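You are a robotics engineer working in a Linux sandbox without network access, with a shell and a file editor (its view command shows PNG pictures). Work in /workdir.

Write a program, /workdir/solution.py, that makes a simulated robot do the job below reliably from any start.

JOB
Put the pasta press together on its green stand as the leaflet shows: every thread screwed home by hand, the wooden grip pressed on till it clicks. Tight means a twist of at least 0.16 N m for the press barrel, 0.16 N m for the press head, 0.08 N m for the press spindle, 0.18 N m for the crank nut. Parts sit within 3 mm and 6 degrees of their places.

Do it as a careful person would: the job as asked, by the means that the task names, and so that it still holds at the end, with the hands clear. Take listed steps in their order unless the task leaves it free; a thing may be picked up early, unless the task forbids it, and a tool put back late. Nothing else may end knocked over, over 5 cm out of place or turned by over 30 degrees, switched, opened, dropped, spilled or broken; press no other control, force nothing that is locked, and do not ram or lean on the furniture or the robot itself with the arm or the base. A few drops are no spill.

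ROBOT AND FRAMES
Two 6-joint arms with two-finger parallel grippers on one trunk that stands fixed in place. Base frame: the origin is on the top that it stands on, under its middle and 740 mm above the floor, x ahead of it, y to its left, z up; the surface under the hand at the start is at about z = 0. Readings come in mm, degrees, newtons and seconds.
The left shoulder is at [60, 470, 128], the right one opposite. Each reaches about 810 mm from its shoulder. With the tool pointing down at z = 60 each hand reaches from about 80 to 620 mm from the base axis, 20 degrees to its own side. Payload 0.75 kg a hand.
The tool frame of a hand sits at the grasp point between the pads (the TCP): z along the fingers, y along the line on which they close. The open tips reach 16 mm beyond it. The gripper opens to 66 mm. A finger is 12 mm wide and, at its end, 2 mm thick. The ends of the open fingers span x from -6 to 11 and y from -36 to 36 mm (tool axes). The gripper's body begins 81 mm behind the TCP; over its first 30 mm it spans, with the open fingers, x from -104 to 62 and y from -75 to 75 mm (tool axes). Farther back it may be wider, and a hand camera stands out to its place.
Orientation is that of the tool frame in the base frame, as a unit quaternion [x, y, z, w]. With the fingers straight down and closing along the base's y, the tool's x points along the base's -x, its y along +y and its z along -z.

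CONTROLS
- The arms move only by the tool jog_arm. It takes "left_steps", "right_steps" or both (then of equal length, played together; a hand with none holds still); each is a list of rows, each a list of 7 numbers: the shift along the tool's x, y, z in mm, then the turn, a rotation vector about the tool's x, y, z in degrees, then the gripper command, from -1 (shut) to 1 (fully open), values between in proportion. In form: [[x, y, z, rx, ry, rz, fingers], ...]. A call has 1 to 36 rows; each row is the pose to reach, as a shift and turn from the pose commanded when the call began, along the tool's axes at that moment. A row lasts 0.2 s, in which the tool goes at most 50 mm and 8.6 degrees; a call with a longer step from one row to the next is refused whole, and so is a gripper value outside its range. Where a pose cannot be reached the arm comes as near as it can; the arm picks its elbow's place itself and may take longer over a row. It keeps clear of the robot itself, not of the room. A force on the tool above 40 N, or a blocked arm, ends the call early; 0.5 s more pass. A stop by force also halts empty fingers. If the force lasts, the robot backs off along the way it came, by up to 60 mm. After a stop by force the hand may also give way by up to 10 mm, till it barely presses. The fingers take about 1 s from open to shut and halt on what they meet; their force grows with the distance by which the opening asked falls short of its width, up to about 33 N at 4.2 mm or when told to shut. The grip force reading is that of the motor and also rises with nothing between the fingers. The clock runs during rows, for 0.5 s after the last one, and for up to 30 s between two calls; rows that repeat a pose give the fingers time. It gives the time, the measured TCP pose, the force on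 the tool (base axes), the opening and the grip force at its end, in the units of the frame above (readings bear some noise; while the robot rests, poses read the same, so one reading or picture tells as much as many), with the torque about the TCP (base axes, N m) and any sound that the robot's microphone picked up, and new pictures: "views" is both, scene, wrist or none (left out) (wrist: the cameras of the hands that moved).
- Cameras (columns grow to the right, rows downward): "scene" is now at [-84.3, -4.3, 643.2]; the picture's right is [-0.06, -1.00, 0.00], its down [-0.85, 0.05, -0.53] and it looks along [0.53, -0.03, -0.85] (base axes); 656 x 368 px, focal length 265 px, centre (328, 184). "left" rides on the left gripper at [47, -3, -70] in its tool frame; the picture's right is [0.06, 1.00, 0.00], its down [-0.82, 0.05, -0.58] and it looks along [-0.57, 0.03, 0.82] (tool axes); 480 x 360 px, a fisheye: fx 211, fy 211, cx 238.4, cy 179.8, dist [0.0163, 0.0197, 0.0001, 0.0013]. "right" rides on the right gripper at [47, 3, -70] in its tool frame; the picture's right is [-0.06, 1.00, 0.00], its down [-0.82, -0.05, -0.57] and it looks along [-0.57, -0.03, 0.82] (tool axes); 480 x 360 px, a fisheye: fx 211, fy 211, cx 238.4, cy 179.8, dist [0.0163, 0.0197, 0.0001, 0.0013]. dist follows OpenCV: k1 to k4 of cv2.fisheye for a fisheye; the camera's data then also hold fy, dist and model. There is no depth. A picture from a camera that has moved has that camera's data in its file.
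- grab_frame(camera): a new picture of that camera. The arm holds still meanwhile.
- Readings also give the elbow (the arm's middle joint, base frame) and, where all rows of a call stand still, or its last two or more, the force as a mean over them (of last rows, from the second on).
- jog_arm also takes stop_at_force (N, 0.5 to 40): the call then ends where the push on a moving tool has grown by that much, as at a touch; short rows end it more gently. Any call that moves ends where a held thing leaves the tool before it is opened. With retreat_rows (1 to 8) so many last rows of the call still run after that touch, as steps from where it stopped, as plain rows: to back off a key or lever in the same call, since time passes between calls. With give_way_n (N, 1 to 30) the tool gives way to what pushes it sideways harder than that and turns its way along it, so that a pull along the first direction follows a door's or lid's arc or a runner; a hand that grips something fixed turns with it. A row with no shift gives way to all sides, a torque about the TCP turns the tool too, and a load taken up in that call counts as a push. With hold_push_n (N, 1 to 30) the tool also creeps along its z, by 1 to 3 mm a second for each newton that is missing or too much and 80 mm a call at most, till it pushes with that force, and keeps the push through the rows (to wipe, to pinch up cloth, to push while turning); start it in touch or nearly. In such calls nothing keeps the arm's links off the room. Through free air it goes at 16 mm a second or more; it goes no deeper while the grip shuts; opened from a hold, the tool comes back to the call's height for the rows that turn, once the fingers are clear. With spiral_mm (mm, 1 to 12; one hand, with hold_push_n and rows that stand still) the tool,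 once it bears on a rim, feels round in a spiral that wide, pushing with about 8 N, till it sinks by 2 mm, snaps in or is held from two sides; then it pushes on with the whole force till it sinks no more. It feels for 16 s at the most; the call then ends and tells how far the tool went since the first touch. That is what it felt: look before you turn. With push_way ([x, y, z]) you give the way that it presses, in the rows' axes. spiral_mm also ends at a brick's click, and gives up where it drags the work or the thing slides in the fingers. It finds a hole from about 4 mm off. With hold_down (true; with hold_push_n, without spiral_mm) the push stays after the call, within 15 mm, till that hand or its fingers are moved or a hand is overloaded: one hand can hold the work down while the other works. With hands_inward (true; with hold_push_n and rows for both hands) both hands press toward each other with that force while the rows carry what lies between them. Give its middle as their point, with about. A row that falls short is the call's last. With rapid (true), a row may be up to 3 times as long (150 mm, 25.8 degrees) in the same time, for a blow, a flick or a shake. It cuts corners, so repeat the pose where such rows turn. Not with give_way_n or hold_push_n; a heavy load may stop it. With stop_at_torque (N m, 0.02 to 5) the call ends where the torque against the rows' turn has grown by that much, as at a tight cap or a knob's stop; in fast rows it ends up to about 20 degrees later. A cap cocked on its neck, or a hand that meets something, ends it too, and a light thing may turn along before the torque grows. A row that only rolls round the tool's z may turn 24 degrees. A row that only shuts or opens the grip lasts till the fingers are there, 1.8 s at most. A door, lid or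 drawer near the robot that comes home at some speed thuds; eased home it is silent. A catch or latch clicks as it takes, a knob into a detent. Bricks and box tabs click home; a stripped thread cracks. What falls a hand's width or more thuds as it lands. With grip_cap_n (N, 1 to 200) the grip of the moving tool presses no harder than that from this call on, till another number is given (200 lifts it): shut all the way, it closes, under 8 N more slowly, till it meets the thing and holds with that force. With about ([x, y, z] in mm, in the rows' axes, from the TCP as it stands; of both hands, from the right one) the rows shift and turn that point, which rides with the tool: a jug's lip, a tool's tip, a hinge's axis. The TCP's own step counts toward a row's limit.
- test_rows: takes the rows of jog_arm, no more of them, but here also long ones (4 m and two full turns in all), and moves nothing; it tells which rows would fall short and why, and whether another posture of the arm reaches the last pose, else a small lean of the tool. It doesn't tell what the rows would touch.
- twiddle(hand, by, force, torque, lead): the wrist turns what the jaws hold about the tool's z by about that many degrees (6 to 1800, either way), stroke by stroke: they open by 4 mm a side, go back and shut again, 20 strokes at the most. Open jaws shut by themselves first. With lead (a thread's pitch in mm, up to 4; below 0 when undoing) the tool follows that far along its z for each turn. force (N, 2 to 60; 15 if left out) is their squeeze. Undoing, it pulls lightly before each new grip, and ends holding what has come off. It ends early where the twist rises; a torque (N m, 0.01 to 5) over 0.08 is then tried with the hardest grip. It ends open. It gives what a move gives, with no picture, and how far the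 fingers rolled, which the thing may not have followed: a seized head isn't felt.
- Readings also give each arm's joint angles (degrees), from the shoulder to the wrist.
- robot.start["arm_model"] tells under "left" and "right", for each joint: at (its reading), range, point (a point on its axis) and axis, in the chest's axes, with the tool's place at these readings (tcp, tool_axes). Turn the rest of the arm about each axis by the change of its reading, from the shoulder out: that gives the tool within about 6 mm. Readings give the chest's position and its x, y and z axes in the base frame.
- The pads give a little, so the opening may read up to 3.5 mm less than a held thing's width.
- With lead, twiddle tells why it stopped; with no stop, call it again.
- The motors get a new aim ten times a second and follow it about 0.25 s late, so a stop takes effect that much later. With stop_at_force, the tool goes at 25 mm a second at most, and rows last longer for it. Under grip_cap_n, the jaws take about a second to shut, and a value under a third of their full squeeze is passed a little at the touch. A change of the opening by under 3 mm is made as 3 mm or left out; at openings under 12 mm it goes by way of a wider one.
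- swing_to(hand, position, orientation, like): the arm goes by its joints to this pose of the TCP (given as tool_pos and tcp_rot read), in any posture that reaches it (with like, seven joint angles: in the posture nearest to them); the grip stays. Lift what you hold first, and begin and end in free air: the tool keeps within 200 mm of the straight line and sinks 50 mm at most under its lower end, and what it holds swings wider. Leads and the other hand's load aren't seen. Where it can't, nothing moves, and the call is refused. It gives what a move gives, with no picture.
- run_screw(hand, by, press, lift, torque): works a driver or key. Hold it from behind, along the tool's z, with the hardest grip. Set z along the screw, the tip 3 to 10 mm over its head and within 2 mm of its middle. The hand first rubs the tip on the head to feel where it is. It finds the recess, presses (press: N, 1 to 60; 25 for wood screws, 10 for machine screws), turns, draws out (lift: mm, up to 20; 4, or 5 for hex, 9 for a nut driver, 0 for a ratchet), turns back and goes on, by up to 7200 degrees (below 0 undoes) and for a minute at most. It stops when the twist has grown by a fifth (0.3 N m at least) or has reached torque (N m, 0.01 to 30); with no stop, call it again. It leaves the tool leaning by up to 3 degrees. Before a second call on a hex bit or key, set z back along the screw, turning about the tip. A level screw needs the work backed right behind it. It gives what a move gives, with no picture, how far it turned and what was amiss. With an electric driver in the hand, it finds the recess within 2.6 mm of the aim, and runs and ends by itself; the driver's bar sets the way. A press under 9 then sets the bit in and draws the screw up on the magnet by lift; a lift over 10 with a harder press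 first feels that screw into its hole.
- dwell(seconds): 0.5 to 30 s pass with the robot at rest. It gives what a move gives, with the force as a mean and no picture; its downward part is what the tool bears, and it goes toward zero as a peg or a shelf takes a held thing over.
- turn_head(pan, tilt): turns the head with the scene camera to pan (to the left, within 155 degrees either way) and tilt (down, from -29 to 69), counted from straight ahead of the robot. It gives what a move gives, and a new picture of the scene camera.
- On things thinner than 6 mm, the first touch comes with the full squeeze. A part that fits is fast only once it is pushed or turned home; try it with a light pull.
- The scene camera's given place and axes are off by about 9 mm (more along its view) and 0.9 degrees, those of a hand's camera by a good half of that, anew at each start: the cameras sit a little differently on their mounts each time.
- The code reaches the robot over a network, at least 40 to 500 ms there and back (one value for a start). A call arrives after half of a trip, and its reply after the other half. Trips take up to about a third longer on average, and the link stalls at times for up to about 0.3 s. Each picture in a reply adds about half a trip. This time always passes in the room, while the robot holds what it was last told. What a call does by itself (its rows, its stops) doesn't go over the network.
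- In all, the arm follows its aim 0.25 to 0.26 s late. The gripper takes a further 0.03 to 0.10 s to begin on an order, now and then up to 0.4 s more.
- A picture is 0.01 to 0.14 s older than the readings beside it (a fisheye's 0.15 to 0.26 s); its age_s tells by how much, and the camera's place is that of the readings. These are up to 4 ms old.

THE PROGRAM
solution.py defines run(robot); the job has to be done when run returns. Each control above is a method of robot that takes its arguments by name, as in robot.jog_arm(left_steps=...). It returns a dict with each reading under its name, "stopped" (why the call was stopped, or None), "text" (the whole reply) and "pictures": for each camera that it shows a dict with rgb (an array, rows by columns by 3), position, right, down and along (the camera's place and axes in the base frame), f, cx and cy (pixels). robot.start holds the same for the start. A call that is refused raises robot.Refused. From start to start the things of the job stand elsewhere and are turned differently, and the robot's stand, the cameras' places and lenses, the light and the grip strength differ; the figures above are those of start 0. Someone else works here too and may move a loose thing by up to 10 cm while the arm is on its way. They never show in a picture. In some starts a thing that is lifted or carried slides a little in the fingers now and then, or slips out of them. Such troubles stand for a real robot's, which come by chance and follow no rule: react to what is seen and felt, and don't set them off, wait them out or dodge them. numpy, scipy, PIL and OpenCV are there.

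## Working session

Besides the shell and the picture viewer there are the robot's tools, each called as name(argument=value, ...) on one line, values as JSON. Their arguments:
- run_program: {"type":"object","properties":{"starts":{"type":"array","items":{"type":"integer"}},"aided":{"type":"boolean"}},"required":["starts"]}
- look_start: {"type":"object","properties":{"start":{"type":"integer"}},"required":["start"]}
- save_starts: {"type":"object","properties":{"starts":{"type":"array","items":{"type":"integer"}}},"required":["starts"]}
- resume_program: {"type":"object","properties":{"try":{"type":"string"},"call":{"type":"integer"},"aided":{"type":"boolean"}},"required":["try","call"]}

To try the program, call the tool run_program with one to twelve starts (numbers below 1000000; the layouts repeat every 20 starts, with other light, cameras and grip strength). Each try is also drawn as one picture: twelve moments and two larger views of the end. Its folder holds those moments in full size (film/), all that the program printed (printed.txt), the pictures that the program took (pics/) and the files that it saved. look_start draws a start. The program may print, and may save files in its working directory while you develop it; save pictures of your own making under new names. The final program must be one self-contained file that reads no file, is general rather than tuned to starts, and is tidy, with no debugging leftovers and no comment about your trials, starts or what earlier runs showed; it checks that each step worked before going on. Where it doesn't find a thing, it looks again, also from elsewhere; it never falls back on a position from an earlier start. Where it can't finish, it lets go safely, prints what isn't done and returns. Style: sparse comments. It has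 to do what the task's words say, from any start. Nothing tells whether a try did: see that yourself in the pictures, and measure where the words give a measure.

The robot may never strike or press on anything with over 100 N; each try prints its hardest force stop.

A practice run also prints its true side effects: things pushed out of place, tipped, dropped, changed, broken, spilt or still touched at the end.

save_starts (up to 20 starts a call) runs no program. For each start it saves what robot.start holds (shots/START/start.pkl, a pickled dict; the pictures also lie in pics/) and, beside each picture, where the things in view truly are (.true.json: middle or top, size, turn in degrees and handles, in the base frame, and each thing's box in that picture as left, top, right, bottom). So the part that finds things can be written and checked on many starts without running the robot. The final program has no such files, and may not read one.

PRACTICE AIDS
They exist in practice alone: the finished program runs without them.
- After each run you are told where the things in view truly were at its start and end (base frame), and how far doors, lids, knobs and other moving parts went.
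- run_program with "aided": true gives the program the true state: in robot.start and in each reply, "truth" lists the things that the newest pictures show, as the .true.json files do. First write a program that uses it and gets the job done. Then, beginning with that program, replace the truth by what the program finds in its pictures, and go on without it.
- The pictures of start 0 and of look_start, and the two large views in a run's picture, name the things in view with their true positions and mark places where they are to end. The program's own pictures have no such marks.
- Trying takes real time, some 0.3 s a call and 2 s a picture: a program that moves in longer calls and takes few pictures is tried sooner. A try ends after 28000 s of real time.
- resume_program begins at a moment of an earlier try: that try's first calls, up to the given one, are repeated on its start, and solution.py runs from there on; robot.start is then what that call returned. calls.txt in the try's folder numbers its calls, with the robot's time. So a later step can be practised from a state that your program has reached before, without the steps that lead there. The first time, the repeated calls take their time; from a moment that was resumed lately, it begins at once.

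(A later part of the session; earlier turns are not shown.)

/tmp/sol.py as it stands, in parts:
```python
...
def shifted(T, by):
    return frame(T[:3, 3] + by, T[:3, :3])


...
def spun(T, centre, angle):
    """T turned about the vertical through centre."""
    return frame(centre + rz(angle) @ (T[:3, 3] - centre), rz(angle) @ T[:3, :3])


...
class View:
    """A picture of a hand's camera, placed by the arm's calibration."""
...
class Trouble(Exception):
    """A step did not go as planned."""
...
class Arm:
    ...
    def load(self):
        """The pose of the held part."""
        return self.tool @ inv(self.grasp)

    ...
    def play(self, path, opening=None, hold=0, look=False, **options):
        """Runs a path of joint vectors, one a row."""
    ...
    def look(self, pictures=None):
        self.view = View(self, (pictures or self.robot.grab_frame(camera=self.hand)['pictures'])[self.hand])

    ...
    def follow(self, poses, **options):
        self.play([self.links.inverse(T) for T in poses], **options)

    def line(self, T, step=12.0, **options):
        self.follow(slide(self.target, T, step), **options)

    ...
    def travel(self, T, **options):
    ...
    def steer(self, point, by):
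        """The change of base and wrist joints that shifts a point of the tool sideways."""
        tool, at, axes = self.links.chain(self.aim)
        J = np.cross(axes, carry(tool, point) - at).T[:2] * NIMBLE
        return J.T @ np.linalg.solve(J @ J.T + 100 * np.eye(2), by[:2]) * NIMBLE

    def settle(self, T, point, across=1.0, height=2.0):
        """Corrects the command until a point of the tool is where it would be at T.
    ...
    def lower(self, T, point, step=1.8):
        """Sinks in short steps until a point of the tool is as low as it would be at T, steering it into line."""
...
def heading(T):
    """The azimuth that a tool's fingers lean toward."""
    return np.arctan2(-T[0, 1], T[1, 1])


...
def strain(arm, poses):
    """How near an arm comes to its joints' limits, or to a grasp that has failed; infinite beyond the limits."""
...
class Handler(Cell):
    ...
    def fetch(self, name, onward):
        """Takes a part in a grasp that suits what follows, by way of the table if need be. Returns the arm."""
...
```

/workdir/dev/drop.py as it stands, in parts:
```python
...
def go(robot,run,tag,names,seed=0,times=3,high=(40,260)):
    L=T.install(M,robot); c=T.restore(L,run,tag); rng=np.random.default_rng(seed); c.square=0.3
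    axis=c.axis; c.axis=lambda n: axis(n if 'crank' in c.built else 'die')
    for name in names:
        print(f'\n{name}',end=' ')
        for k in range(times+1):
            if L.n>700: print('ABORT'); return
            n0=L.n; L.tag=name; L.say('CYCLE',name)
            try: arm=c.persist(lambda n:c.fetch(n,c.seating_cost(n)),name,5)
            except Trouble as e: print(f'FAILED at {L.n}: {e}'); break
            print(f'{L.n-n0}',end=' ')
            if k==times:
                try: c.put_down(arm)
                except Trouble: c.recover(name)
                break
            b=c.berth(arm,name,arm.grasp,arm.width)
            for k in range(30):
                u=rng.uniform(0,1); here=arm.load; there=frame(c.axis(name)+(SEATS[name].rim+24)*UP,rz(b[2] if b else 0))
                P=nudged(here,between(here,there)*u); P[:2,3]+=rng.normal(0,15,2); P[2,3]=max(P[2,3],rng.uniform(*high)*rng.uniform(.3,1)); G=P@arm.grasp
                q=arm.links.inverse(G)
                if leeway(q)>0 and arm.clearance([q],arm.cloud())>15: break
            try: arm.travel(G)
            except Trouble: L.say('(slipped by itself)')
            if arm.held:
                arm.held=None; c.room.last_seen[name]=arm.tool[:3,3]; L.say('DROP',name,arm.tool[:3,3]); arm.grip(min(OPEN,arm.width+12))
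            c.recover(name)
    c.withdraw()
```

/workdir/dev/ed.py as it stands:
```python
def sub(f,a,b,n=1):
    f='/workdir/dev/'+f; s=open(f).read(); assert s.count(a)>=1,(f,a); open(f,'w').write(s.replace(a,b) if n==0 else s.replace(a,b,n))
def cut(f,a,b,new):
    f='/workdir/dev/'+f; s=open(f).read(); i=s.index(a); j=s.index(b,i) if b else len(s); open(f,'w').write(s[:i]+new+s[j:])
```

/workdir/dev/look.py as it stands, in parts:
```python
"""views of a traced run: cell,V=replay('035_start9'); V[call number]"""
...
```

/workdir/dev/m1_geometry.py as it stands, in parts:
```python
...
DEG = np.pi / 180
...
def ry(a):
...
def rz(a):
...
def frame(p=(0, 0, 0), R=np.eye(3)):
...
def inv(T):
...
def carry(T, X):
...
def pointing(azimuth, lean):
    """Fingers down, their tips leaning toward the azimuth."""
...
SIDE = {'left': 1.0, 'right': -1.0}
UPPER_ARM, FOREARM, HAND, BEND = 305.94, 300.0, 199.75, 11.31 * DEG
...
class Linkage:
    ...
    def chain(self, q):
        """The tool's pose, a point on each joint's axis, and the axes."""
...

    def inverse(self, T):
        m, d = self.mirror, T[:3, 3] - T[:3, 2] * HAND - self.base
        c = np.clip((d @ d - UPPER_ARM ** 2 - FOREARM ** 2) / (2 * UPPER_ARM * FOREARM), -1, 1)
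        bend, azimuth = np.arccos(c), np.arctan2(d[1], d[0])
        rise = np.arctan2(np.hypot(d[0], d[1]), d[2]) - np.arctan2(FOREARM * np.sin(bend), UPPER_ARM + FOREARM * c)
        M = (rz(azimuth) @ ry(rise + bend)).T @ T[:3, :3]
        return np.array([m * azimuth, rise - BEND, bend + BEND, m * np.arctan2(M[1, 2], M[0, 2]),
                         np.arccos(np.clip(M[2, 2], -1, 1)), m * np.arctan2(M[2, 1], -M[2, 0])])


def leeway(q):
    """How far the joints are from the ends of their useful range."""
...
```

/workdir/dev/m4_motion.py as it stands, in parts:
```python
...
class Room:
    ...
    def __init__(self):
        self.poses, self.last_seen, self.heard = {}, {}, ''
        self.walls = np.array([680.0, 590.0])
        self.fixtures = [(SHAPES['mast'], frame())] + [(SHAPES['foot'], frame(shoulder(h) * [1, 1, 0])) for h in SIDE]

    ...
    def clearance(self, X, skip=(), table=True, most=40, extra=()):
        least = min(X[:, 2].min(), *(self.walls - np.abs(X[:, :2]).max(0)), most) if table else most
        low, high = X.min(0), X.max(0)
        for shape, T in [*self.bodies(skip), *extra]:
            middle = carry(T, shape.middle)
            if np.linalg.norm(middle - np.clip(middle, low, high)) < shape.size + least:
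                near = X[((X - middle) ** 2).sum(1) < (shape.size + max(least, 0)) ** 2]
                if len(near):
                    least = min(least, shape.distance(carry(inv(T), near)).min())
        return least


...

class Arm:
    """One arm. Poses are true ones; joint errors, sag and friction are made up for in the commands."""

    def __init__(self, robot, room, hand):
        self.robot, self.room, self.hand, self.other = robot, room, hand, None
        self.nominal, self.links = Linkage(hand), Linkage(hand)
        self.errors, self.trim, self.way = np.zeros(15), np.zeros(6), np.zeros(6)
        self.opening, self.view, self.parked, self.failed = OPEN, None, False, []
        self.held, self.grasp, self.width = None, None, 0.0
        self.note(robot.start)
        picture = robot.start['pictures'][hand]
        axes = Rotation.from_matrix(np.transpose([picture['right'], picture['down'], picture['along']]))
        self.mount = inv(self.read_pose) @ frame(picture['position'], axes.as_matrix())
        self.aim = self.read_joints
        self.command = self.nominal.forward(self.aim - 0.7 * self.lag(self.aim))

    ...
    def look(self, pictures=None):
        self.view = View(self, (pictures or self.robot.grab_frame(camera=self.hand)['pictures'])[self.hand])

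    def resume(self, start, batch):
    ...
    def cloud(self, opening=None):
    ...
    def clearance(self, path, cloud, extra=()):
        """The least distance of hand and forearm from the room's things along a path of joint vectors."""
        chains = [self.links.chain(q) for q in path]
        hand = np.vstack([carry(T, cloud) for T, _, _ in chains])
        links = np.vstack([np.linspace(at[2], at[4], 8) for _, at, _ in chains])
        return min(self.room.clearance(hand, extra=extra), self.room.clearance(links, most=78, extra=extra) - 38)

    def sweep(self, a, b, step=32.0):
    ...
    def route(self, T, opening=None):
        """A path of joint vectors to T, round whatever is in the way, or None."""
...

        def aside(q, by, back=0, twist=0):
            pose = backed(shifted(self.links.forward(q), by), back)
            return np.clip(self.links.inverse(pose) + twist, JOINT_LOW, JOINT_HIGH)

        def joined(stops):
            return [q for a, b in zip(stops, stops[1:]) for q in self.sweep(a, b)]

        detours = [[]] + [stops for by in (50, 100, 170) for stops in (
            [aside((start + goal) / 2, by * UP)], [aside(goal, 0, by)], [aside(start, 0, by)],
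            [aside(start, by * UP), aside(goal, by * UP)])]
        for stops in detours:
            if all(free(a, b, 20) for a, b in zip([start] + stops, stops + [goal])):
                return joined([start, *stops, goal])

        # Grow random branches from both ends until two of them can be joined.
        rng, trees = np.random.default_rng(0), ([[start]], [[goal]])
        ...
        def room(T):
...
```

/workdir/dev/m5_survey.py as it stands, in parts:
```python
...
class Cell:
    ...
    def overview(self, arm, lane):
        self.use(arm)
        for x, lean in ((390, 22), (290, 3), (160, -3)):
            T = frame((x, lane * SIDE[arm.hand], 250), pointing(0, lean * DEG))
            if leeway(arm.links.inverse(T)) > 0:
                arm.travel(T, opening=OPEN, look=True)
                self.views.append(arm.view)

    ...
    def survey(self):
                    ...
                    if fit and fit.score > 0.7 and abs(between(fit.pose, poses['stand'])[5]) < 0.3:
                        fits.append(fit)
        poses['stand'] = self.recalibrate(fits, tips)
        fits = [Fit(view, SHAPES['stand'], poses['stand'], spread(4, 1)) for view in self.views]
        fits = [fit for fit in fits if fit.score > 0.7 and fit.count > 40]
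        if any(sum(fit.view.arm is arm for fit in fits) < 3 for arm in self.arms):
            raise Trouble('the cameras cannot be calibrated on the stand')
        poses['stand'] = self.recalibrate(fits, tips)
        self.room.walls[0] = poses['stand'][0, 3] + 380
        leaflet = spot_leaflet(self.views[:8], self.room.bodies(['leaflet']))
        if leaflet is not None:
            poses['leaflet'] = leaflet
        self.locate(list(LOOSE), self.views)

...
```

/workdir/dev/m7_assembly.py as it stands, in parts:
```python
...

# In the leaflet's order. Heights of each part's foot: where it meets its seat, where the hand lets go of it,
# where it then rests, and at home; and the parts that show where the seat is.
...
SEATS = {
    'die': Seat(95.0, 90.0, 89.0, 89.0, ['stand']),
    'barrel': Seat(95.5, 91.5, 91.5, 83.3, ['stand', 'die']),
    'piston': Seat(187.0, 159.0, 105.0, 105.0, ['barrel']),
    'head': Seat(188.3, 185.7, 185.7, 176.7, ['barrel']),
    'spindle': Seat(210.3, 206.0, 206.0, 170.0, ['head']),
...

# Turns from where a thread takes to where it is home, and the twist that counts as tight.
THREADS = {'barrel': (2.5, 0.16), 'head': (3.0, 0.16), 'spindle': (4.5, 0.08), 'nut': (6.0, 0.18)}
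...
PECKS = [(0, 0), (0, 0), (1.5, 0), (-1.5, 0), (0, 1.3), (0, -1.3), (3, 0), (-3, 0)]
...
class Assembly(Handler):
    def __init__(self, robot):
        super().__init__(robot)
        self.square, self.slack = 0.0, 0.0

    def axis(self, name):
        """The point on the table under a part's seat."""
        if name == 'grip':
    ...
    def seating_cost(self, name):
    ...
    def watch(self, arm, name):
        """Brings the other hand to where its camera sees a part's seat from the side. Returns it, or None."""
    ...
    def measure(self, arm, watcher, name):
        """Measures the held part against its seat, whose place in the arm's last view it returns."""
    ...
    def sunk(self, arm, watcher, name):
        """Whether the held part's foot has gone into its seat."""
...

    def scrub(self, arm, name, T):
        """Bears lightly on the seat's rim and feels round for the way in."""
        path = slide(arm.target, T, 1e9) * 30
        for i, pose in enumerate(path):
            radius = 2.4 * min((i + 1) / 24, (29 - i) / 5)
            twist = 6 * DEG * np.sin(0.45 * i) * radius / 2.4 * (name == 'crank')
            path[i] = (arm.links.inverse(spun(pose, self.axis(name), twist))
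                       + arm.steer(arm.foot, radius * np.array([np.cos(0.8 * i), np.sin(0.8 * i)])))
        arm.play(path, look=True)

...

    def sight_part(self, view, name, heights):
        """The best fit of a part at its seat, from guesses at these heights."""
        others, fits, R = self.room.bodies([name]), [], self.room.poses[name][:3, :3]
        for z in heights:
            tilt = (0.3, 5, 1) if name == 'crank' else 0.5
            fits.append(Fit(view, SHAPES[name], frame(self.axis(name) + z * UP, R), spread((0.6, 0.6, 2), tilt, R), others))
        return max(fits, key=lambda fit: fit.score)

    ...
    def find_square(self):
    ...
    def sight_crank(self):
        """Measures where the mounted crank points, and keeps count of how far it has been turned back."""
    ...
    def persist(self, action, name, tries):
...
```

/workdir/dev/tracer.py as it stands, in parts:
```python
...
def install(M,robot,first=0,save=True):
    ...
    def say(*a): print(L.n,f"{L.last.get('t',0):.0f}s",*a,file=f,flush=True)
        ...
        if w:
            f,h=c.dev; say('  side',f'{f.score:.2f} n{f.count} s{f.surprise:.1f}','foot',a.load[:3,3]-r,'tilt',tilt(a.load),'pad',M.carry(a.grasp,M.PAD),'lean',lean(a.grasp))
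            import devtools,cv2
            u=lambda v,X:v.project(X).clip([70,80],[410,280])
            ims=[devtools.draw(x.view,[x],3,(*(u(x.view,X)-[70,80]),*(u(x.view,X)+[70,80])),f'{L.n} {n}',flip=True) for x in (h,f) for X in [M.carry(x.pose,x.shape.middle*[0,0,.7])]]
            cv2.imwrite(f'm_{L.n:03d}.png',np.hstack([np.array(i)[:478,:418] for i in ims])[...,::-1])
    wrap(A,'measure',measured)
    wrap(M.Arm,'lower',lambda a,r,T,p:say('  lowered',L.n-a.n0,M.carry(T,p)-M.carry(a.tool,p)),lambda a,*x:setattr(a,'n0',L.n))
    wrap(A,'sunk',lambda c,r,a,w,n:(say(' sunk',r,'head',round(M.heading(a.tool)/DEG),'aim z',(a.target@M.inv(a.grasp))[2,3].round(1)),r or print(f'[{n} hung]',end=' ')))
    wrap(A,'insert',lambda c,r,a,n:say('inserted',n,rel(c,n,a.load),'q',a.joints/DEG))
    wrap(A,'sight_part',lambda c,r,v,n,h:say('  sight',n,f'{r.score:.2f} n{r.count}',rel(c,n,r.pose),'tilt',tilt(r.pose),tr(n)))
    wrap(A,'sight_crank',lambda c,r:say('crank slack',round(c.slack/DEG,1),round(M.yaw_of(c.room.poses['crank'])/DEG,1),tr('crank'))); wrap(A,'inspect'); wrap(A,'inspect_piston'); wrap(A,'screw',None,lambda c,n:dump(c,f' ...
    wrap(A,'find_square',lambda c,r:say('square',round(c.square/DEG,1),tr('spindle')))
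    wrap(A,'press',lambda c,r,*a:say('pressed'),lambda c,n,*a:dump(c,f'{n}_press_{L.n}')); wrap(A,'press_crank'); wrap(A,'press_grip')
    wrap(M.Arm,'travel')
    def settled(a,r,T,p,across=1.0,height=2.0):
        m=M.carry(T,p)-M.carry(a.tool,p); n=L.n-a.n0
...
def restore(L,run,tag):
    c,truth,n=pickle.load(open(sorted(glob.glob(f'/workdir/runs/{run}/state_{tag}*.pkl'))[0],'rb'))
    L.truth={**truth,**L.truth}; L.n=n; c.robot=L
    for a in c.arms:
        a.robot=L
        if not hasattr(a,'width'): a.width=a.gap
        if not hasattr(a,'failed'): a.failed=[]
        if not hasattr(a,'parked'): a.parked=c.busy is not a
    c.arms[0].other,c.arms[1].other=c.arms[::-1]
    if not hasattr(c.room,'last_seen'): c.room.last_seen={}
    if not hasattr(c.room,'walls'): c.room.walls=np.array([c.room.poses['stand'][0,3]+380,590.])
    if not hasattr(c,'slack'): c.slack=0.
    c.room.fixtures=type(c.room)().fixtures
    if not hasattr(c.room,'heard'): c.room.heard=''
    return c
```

```bash
cd /workdir/dev; python3 - <<'E'
from ed import *
sub('m4_motion.py',"        self.walls = np.array([680.0, 590.0])\n","        self.low, self.high = np.array([-700.0, -565, 0]), np.array([680.0, 565, 2000])\n")
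sub('m4_motion.py',"""        least = min(X[:, 2].min(), *(self.walls - np.abs(X[:, :2]).max(0)), most) if table else most
        low, high = X.min(0), X.max(0)
""","""        low, high = X.min(0), X.max(0)
        least = min(*(low - self.low), *(self.high - high), most) if table else most
""")
sub('m4_motion.py','''        """The least distance of hand and forearm from the room's things along a path of joint vectors."""
        chains = [self.links.chain(q) for q in path]
        hand = np.vstack([carry(T, cloud) for T, _, _ in chains])
        links = np.vstack([np.linspace(at[2], at[4], 8) for _, at, _ in chains])
        return min(self.room.clearance(hand, extra=extra), self.room.clearance(links, most=78, extra=extra) - 38)
''','''        """The least distance of hand and arm from the room's things along a path of joint vectors."""
        chains = [self.links.chain(q) for q in path]
        hand = np.vstack([carry(T, cloud) for T, _, _ in chains])
        forearm = np.vstack([np.linspace(at[2], at[4], 8) for _, at, _ in chains])
        heel = np.array([self.links.heel(q) for q in path])
        return min(self.room.clearance(hand, extra=extra), self.room.clearance(forearm, most=78, extra=extra) - 38,
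                   self.room.clearance(heel, most=65) - 25)
''')
sub('m1_geometry.py','''    def inverse(self, T):''','''    def heel(self, q):
        """The upper arm's corner behind the elbow."""
        return self.base + rz(self.mirror * q[0]) @ ry(q[1])[:, 2] * UPPER_ARM * np.cos(BEND)

    def inverse(self, T):''')
sub('m4_motion.py','''        detours = [[]] + [stops''','''        detours = [[], [np.r_[goal[0], start[1:]]], [np.r_[start[0], goal[1:]]]] + [stops''')
sub('m4_motion.py','''        axes = Rotation.from_matrix(np.transpose([picture['right'], picture['down'], picture['along']]))
        self.mount = inv(self.read_pose) @ frame(picture['position'], axes.as_matrix())
''','''        self.mount = inv(self.read_pose) @ camera_pose(picture)
''')
sub('m4_motion.py',"""        picture = robot.start['pictures'][hand]
        self.mount = inv(self.read_pose) @ camera_pose(picture)
""","""        self.mount = inv(self.read_pose) @ camera_pose(robot.start['pictures'][hand])
""")
sub('m4_motion.py','''class Arm:''','''def camera_pose(picture):
    axes = Rotation.from_matrix(np.transpose([picture['right'], picture['down'], picture['along']]))
    return frame(picture['position'], axes.as_matrix())


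class Arm:''')
sub('m4_motion.py','''        self.view = View(self, (pictures or self.robot.grab_frame(camera=self.hand)['pictures'])[self.hand])
''','''        """An idle arm creeps, so its pose is taken anew from the picture."""
        picture = (pictures or self.robot.grab_frame(camera=self.hand)['pictures'])[self.hand]
        self.read_joints = self.nominal.inverse(camera_pose(picture) @ inv(self.mount))
        self.view = View(self, picture)
''')
sub('m5_survey.py','''        for x, lean in ((390, 22), (290, 3), (160, -3)):
            T = frame((x, lane * SIDE[arm.hand], 250), pointing(0, lean * DEG))
            if leeway(arm.links.inverse(T)) > 0:
''','''        for x, lean in ((390, 22), (290, 3), (190, -10)):
            T = frame((x, lane * SIDE[arm.hand], 250), pointing(0, lean * DEG))
            q = arm.links.inverse(T)
            if leeway(q) > 0 and arm.clearance([q], arm.cloud()) > 10:
''')
sub('m5_survey.py',"        self.room.walls[0] = poses['stand'][0, 3] + 380\n","        self.room.low[:2], self.room.high[:2] = poses['stand'][:2, 3] + [(-1000, -695), (380, 695)]\n")
sub('tracer.py',"    if not hasattr(c.room,'walls'): c.room.walls=np.array([c.room.poses['stand'][0,3]+380,590.])\n","    s=c.room.poses['stand'][:3,3]; c.room.low=s+(-1000,-695,0); c.room.high=s+(380,695,2000)\n")
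E
cat > t27.py <<'E'
from look import *
import tracer
class L: truth={}
c=tracer.restore(L,'045_start115','head'); a=c.arms[1]; c.robot=None
print(a.joints/DEG,a.aim/DEG,a.links.heel(a.aim))
import time
T=frame((280,-435,250),pointing(9*DEG,10*DEG)); t=time.time(); p=a.route(T); print(len(p),time.time()-t,min(a.links.heel(q)[1] for q in p)-c.room.poses['stand'][1,3], a.clearance(p[-1:],a.cloud()))
c.room.poses={'leaflet':frame((440,0,0))}; c.room.low[1]=-565
for lane in (200,90,310):
  for x,lean in ((390,22),(290,3),(190,-10)):
    for a in c.arms:
        q=a.nominal.inverse(frame((x,lane*SIDE[a.hand],250),pointing(0,lean*DEG))); print(lane,x,q/DEG,round(leeway(q)/DEG),round(a.clearance([q],a.cloud())),a.nominal.heel(q).round(),end=' | ')
    print()
E
python3 t27.py
```

```text
[ 86.3  20.3  84.8 -72.3  47.6  90.3] [ 86.3  20.3  84.8 -72.3  47.6  90.3] [  69.6 -366.7  409.5]
46 0.3758409023284912 -628.5843755298694 36.67200364167155
200 390 [ 46.6   2.2  85.9 -16.2  76.9  48.2] 44 40 [ 68. 461. 428.] | 200 390 [ 46.6   2.2  85.9 -16.2  76.9  48.2] 44 40 [  68. -461.  428.] | 
200 290 [50.9 -2.2 88.5 -2.3 91.8 50.8] 29 40 [ 53. 479. 428.] | 200 290 [50.9 -2.2 88.5 -2.3 91.8 50.8] 29 40 [  53. -479.  428.] | 
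200 190 [58.6 -8.2 95.7  8.6 97.7 59.4] 23 40 [ 38. 507. 425.] | 200 190 [58.6 -8.2 95.7  8.6 97.7 59.4] 23 33 [  38. -507.  425.] | 
90 390 [ 56.1  20.5  60.4 -18.2  86.6  55.2] 32 40 [119. 383. 409.] | 90 390 [ 56.1  20.5  60.4 -18.2  86.6  55.2] 32 40 [ 119. -383.  409.] | 
90 290 [60.  16.6 63.6 -2.6 98.3 59.6] 23 40 [103. 396. 415.] | 90 290 [60.  16.6 63.6 -2.6 98.3 59.6] 23 40 [ 103. -396.  415.] | 
90 190 [ 66.6  11.   72.1   9.3 100.7  68. ] 20 40 [ 83. 417. 422.] | 90 190 [ 66.6  11.   72.1   9.3 100.7  68. ] 20 40 [  83. -417.  422.] | 
310 390 [ 32.1 -11.1 100.8 -12.1  71.7  34. ] 49 40 [ 11. 501. 422.] | 310 390 [ 32.1 -11.1 100.8 -12.1  71.7  34. ] 49 39 [  11. -501.  422.] | 
310 290 [ 36.1 -16.5 103.3  -1.8  90.8  36. ] 30 40 [ -9. 520. 416.] | 310 290 [ 36.1 -16.5 103.3  -1.8  90.8  36. ] 30 19 [  -9. -520.  416.] | 
310 190 [ 44.2 -24.5 110.5   7.1 101.1  45.1] 20 40 [-29. 557. 401.] | 310 190 [ 44.2 -24.5 110.5   7.1 101.1  45.1] 20 -17 [ -29. -557.  401.] | 
```

```bash
cd /workdir/dev; python3 - <<'E'
from ed import *
cut('m7_assembly.py','    def scrub(self','    def sight_part','''    def scrub(self, arm, name):
        """Bears on the seat's rim and feels round in widening circles, until the part sinks."""
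        T, start, square = arm.target, arm.load[2, 3], name == 'crank'
        for radius in self.radii:
            T = shifted(T, -(0.4 if square else self.deeper) * UP)
            arm.play([arm.links.inverse(spun(T, self.axis(name), 2.5 * DEG * radius * np.sin(a / 1.5) * square))
                      + arm.steer(arm.foot, radius * np.array([np.cos(a), np.sin(a)])) for a in np.arange(12) * np.pi / 4])
            if arm.load[2, 3] < start - 2:
                break
        arm.follow([T], look=True)

    def peck(self, arm, watcher, name, yaw, offset):
        """Lowers the held part onto its seat, off by this much. Returns whether it has gone in."""
        def hand(z):
            return frame(place + z * UP, rz(yaw)) @ arm.grasp

        seat, place = SEATS[name], self.measure(arm, watcher, name)
        if strain(arm, [hand(seat.rim)]) == np.inf:
            raise Trouble(f'the {name} has turned in the fingers')
        arm.line(hand(seat.rim + 14), 5)
        arm.settle(hand(seat.rim + 13), arm.foot, 2.0, 3.5)
        arm.look()
        place = self.measure(arm, watcher, name) + rz(heading(arm.tool)) @ [*offset, 0]
        arm.settle(hand(arm.load[2, 3]), arm.foot, 1.5, 3.5)
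        arm.lower(hand(seat.rim + 1.5), arm.foot)
        arm.line(shifted(arm.target, (max(seat.low - 2, seat.rim - 6) - arm.load[2, 3]) * UP), 1.5, look=True)
        if self.sunk(arm, watcher, name):
            return True
        self.scrub(arm, name)
        return self.sunk(arm, watcher, name)

    def insert(self, arm, name):
        """Lowers the held part into its seat."""
        seat, berth = SEATS[name], self.berth(arm, name, arm.grasp, arm.width)
        if berth is None:
            raise Trouble(f'the {name} has turned in the fingers')
        arm.travel(frame(self.axis(name) + (seat.rim + 24) * UP, rz(berth[2])) @ arm.grasp, look=True)
        watcher = self.watch(arm, name)
        for offset in PECKS:
            if self.peck(arm, watcher, name, berth[2], offset):
                if seat.low < seat.rim - 8:
                    arm.line(shifted(arm.target, (seat.low - arm.load[2, 3]) * UP), 3)
                return
            arm.line(shifted(arm.tool, 26 * UP), 4, look=True)
        raise Trouble(f'the {name} does not go into its seat')

''')
sub('m7_assembly.py',"        self.square, self.slack = 0.0, 0.0\n","        self.square, self.slack = 0.0, 0.0\n\n    radii, deeper = (1.0, 1.7, 2.4), 2.0\n")
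E
cat > peck.py <<'E'
"""dev only: tries the scrub with deliberate offsets"""
import sys; sys.path.insert(0, '/workdir/dev')
import m7_assembly as M, tracer as T
from m7_assembly import *
def go(robot,run,tag,name,settings,n=8,off=1.8,seed=0):
    L=T.install(M,robot); c=T.restore(L,run,tag); rng=np.random.default_rng(seed)
    if name=='crank': c.find_square()
    if name=='grip': c.sight_crank()
    arm=c.persist(lambda n:c.fetch(n,c.seating_cost(n)),name,4); seat=SEATS[name]; b=c.berth(arm,name,arm.grasp,arm.width)
    arm.travel(frame(c.axis(name)+(seat.rim+24)*UP,rz(b[2]))@arm.grasp,look=True); w=c.watch(arm,name); res={}
    old=c.scrub; S={}
    def scrub(*a): S['n']=L.n; old(*a); S['k']=L.n-S['n']-1
    c.scrub=scrub
    try:
        for k in range(n):
            for i,s in enumerate(settings):
                c.radii,c.deeper=s; a=2*np.pi*k/n+0.3; S['k']=0; L.say('TRIAL',s,round(a/DEG))
                ok=c.peck(arm,w,name,b[2],off*np.array([np.cos(a),np.sin(a)])); res.setdefault(s,[]).append(f"{S['k']}{'+' if ok else '-'}")
                arm.line(shifted(arm.tool,(seat.rim+22-arm.load[2,3])*UP),4,look=True)
    except Trouble as e: print('TROUBLE',e)
    print()
    for s,r in res.items(): print(s,' '.join(r))
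E
cat > ../solution.py <<'E'
import sys; sys.path.insert(0, '/workdir/dev')
import peck
def run(robot): peck.go(robot,'045_start118','piston','piston',[((1.0,1.7,2.4),0.4),((1.0,1.7,2.4),2.0),((1.5,2.5,3.3),3.0)])
E
sed -i "s/,r or print(f'\[{n} hung\]',end=' ')))/,r or save and print(f'[{n} hung]',end=' ')))/" tracer.py; sed -i 's/T.install(M,robot); c=T.restore(L,run,tag); rng=np.random.default_rng(seed)$/T.install(M,robot,save=False); c=T.restore(L,run,tag); rng=np.random.default_rng(seed)/' peck.py; ls ../runs/045_start118/state*
```

```text
../runs/045_start118/state_barrel_48.pkl
../runs/045_start118/state_barrel_screw_73.pkl
../runs/045_start118/state_crank_381.pkl
../runs/045_start118/state_crank_409.pkl
../runs/045_start118/state_crank_press_453.pkl
../runs/045_start118/state_die_23.pkl
../runs/045_start118/state_grip_626.pkl
../runs/045_start118/state_grip_653.pkl
../runs/045_start118/state_grip_press_681.pkl
../runs/045_start118/state_head_204.pkl
../runs/045_start118/state_head_screw_231.pkl
../runs/045_start118/state_nut_464.pkl
../runs/045_start118/state_nut_screw_523.pkl
../runs/045_start118/state_piston_121.pkl
../runs/045_start118/state_spindle_283.pkl
../runs/045_start118/state_spindle_screw_308.pkl
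../runs/045_start118/state_survey.pkl
```

resume_program(try="045_start118", call=121, aided=true)

```text
start 118: the program ran to its end; ended at 970 s after 448 calls; force stops 0; side effects: press piston is still touched; picture: runs/046_start118/film.png
truly, at the start (base frame, mm): spaghetti die middle [292.0, 173.0, 8.0], turned -112.0 degrees; blue piston middle [151.0, 231.0, 31.0], turned -161.0 degrees; press crank middle [221.0, 79.0, 17.0], turned 155.0 degrees; press barrel middle [289.0, 284.0, 27.0], turned 17.0 degrees; press head middle [241.0, -23.0, 17.0], turned 117.0 degrees; press spindle middle [261.0, -297.0, 13.0], turned -6.0 degrees; crank nut middle [365.0, 139.0, 7.0], turned -134.0 degrees; wooden crank grip middle [495.0, -172.0, 12.0], turned 175.0 degrees; spindle holder middle [420.0, -170.0, 16.0], turned -90.0 degrees; pasta press leaflet middle [646.0, -60.0, 133.0], turned -87.0 degrees
truly, at the end (base frame, mm): spaghetti die middle [350.0, -20.0, 97.0], turned -140.0 degrees; blue piston middle [351.0, -21.0, 237.0], turned 134.0 degrees; press crank middle [221.0, 79.0, 17.0], turned 155.0 degrees; press barrel middle [350.0, -20.0, 136.0], turned -15.0 degrees; press head middle [241.0, -23.0, 17.0], turned 117.0 degrees; press spindle middle [261.0, -297.0, 13.0], turned -6.0 degrees; crank nut middle [365.0, 139.0, 7.0], turned -134.0 degrees; wooden crank grip middle [495.0, -172.0, 12.0], turned 175.0 degrees; spindle holder middle [420.0, -170.0, 16.0], turned -90.0 degrees; pasta press leaflet middle [646.0, -60.0, 133.0], turned -87.0 degrees

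((1.0, 1.7, 2.4), 0.4) 3- 1- 2+ 0+ 3- 2+ 3- 1-
((1.0, 1.7, 2.4), 2.0) 1- 2+ 1+ 1+ 2+ 0+ 1- 2+
((1.5, 2.5, 3.3), 3.0) 1- 2+ 0+ 0+ 0+ 1+ 1+ 2+
```

```bash
cd /workdir/dev; python3 - <<'E'
from ed import *
sub('m7_assembly.py',"        T, start, square = arm.target, arm.load[2, 3], name == 'crank'\n","        T, square = arm.target, name == 'crank'\n")
sub('m7_assembly.py',"            if arm.load[2, 3] < start - 2:\n","            if arm.load[2, 3] < SEATS[name].taken - 0.5:\n")
cut('m7_assembly.py',"# In the leaflet's order.","# Turns from where",'''# In the leaflet's order. Heights of each part's foot: where it meets its seat, where it has surely gone in, where the
# hand lets go of it, where it then rests, and at home; and the parts that show where the seat is.
Seat = namedtuple('Seat', 'rim taken low rests home marks')
SEATS = {
    'die': Seat(95.0, 92.0, 90.0, 89.0, 89.0, ['stand']),
    'barrel': Seat(95.5, 93.2, 91.5, 91.5, 83.3, ['stand', 'die']),
    'piston': Seat(187.0, 183.5, 159.0, 105.0, 105.0, ['barrel']),
    'head': Seat(188.3, 186.9, 185.7, 185.7, 176.7, ['barrel']),
    'spindle': Seat(210.3, 207.7, 206.0, 206.0, 170.0, ['head']),
    'crank': Seat(240.3, 237.1, 235.0, 234.0, 229.0, ['head', 'spindle']),
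    'nut': Seat(254.3, 250.8, 248.5, 248.4, 241.0, ['head', 'spindle']),
    'grip': Seat(263.0, 259.8, 250.0, 242.3, 241.2, ['crank']),
}

''')
cut('m7_assembly.py',"        seat, place = SEATS[name], self.measure(arm, watcher, name)\n        foot","    def scrub",'''        place = self.measure(arm, watcher, name)
        foot = arm.load[:3, 3] - place
        return foot[2] < SEATS[name].taken and np.linalg.norm(foot[:2]) < 3

''')
E
cat > ../solution.py <<'E'
import sys; sys.path.insert(0, '/workdir/dev')
import peck
def run(robot): peck.go(robot,'045_start118','nut','nut',[((1.0,1.7,2.4),0.7),((1.0,1.7,2.4),2.0),((1.5,2.5,3.3),3.0)],off=1.5)
E
```

```text
(no output)
```

resume_program(try="045_start118", call=464, aided=true)

```text
start 118: the program ran to its end; ended at 1476 s after 215 calls; force stops 0; side effects: press nut is still touched; picture: runs/047_start118/film.png
truly, at the start (base frame, mm): spaghetti die middle [292.0, 173.0, 8.0], turned -112.0 degrees; blue piston middle [151.0, 231.0, 31.0], turned -161.0 degrees; press crank middle [221.0, 79.0, 17.0], turned 155.0 degrees; press barrel middle [289.0, 284.0, 27.0], turned 17.0 degrees; press head middle [241.0, -23.0, 17.0], turned 117.0 degrees; press spindle middle [261.0, -297.0, 13.0], turned -6.0 degrees; crank nut middle [365.0, 139.0, 7.0], turned -134.0 degrees; wooden crank grip middle [495.0, -172.0, 12.0], turned 175.0 degrees; spindle holder middle [420.0, -170.0, 16.0], turned -90.0 degrees; pasta press leaflet middle [646.0, -60.0, 133.0], turned -87.0 degrees
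truly, at the end (base frame, mm): press crank middle [229.0, 20.0, 17.0], turned 27.0 degrees; press barrel middle [350.0, -20.0, 136.0], turned -15.0 degrees; press head middle [350.0, -20.0, 194.0], turned 105.0 degrees; press spindle middle [350.0, -20.0, 212.0], turned 59.0 degrees; crank nut middle [349.0, -19.0, 282.0], turned -37.0 degrees; wooden crank grip middle [495.0, -172.0, 12.0], turned 175.0 degrees; spindle holder middle [420.0, -170.0, 16.0], turned -90.0 degrees; pasta press leaflet middle [646.0, -60.0, 133.0], turned -87.0 degrees
[465 play: the right arm falls short] TROUBLE the nut has turned in the fingers

((1.0, 1.7, 2.4), 0.7) 0+ 3- 3- 0+
((1.0, 1.7, 2.4), 2.0) 1+ 3- 0+ 0+
((1.5, 2.5, 3.3), 3.0) 2+ 2+ 0+ 2+
```

```bash
cd /workdir; grep -E "TRIAL|  side|sunk" runs/047_start118/trace.txt | awk '/TRIAL/{printf "\n%s ",substr($0,index($0,"TRIAL")+6)} /side/{s=substr($0,index($0,"foot")+5); sub(/pad \[[^]]*\]/,"",s); gsub(/ +/," ",s)} /sunk/{printf "| %s %s ",s,$4}'; echo; grep -E "TRIAL|  side|sunk" runs/046_start118/trace.txt | awk '/TRIAL/{printf "\n%s ",substr($0,index($0,"TRIAL")+6)} /side/{s=substr($0,index($0,"foot")+5); sub(/pad \[[^]]*\]/,"",s); gsub(/ +/," ",s)} /sunk/{printf "| %s %s ",s,$4}'
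```

```text
((1.0, 1.7, 2.4), 0.7) 17 | [ 0.3 -0.6 249.3] tilt 0.6 lean 31 True 
((1.0, 1.7, 2.4), 2.0) 17 | [ 0.7 -0.6 252.3] tilt 1.2 lean 31 False | [ -0.2 0. 248.9] tilt 1.4 lean 31 True 
((1.5, 2.5, 3.3), 3.0) 17 | [ 2.4 -0.8 254. ] tilt 0.7 lean 36 False | [ -0.1 -0.2 247.7] tilt 0.7 lean 35 True 
((1.0, 1.7, 2.4), 0.7) 62 | [ 2.9 0.6 254. ] tilt 0.6 lean 35 False | [ -0.1 0.4 251.8] tilt 0.8 lean 33 False 
((1.0, 1.7, 2.4), 2.0) 62 | [ 2.8 0.9 254. ] tilt 0.5 lean 33 False | [ 1. 3.1 254. ] tilt 0.5 lean 33 False 
((1.5, 2.5, 3.3), 3.0) 62 | [ 3. -1. 253.9] tilt 1.5 lean 34 False | [ -0.1 0. 248. ] tilt 1.0 lean 32 True 
((1.0, 1.7, 2.4), 0.7) 107 | [ 1.7 1.7 253.8] tilt 0.5 lean 32 False | [ -0.8 1.8 254.7] tilt 0.4 lean 32 False 
((1.0, 1.7, 2.4), 2.0) 107 | [ 0.4 0.2 250.5] tilt 0.3 lean 31 True 
((1.5, 2.5, 3.3), 3.0) 107 | [ -0. -0.2 247.8] tilt 1.1 lean 30 True 
((1.0, 1.7, 2.4), 0.7) 152 | [ -0.6 0.5 249.4] tilt 0.9 lean 32 True 
((1.0, 1.7, 2.4), 2.0) 152 | [ -0.2 0.1 247.8] tilt 0.2 lean 28 True 
((1.5, 2.5, 3.3), 3.0) 152 | [ 1. 1.9 254.1] tilt 2.2 lean 28 False | [ -0.1 -0.4 250.2] tilt 6.1 lean 20 True 
((1.0, 1.7, 2.4), 0.7) 197 

((1.0, 1.7, 2.4), 0.4) 17 | [ 1.2 -1.2 187.1] tilt 1.2 lean 25 False | [ -0.3 -0.3 187.5] tilt 1.0 lean 25 False 
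((1.0, 1.7, 2.4), 2.0) 17 | [ 1.4 -1.4 186.9] tilt 1.4 lean 25 False | [ 0.2 -0.3 186.8] tilt 1.3 lean 25 False 
((1.5, 2.5, 3.3), 3.0) 17 | [ 2.3 -1.4 187.8] tilt 0.6 lean 25 False | [ 0.2 -0. 186.4] tilt 0.2 lean 25 False 
((1.0, 1.7, 2.4), 0.4) 62 | [ 2.7 0.5 188.2] tilt 0.7 lean 25 False | [ -0.1 1.2 186.5] tilt 0.6 lean 25 False 
((1.0, 1.7, 2.4), 2.0) 62 | [ 1.4 -1.1 187.1] tilt 1.1 lean 25 False | [ -0.4 0.4 181.3] tilt 1.1 lean 25 True 
((1.5, 2.5, 3.3), 3.0) 62 | [ 3.7 -0.2 188.6] tilt 1.3 lean 25 False | [ -0.4 -0.2 183.2] tilt 0.2 lean 26 True 
((1.0, 1.7, 2.4), 0.4) 107 | [ -0. -0.6 186. ] tilt 0.6 lean 26 False | [ -0.9 0.6 182.9] tilt 0.5 lean 26 True 
((1.0, 1.7, 2.4), 2.0) 107 | [ 0.1 -0.3 186. ] tilt 0.8 lean 26 False | [ -0.2 0.5 183.7] tilt 0.9 lean 26 True 
((1.5, 2.5, 3.3), 3.0) 107 | [ -0.3 0.2 183.6] tilt 0.3 lean 26 True 
((1.0, 1.7, 2.4), 0.4) 152 | [ -0.4 0.5 183.4] tilt 0.4 lean 25 True 
((1.0, 1.7, 2.4), 2.0) 152 | [ -0.1 0.4 185.9] tilt 0.6 lean 26 False | [ -0.2 0.5 181.4] tilt 0.2 lean 25 True 
((1.5, 2.5, 3.3), 3.0) 152 | [ -0.3 0. 181.3] tilt 1.3 lean 25 True 
((1.0, 1.7, 2.4), 0.4) 197 | [ 0.3 1. 186.5] tilt 0.2 lean 25 False | [ -1.4 1.5 187.4] tilt 0.1 lean 25 False 
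((1.0, 1.7, 2.4), 2.0) 197 | [ -0.3 0.5 185.6] tilt 0.8 lean 24 False | [ -1. 0.6 180.6] tilt 0.9 lean 23 True 
((1.5, 2.5, 3.3), 3.0) 197 | [ -0.5 0.6 180.6] tilt 0.9 lean 23 True 
((1.0, 1.7, 2.4), 0.4) 242 | [ -1. -0.7 185.7] tilt 0.8 lean 23 False | [ -1.5 0.1 182.5] tilt 1.7 lean 22 True 
((1.0, 1.7, 2.4), 2.0) 242 | [ -1.1 0.6 179.7] tilt 0.4 lean 22 True 
((1.5, 2.5, 3.3), 3.0) 242 | [ -0.3 -1.1 186.5] tilt 0.5 lean 22 False | [ -1.1 0.1 183.2] tilt 0.6 lean 21 True 
((1.0, 1.7, 2.4), 0.4) 287 | [ -0.8 -1.6 186.6] tilt 1.0 lean 21 False | [ -1.4 -0.2 187.3] tilt 1.1 lean 21 False 
((1.0, 1.7, 2.4), 2.0) 287 | [ 0.1 -1.4 186.6] tilt 0.8 lean 21 False | [ -0.5 0. 185. ] tilt 0.8 lean 21 False 
((1.5, 2.5, 3.3), 3.0) 287 | [ 0.1 -1. 186.6] tilt 0.7 lean 21 False | [ -1.3 0.5 183.6] tilt 0.8 lean 21 True 
((1.0, 1.7, 2.4), 0.4) 332 | [ 1.3 -0.9 187.3] tilt 1.0 lean 21 False | [ -0.5 0.5 184.3] tilt 0.6 lean 21 False 
((1.0, 1.7, 2.4), 2.0) 332 | [ 0.5 -1.5 186.7] tilt 1.6 lean 21 False | [ -0.1 -0.5 182.2] tilt 1.3 lean 21 True 
((1.5, 2.5, 3.3), 3.0) 332 | [ 0.8 -2.5 187.5] tilt 1.0 lean 21 False | [ -0.3 -0.5 182.8] tilt 0.7 lean 21 True 
```

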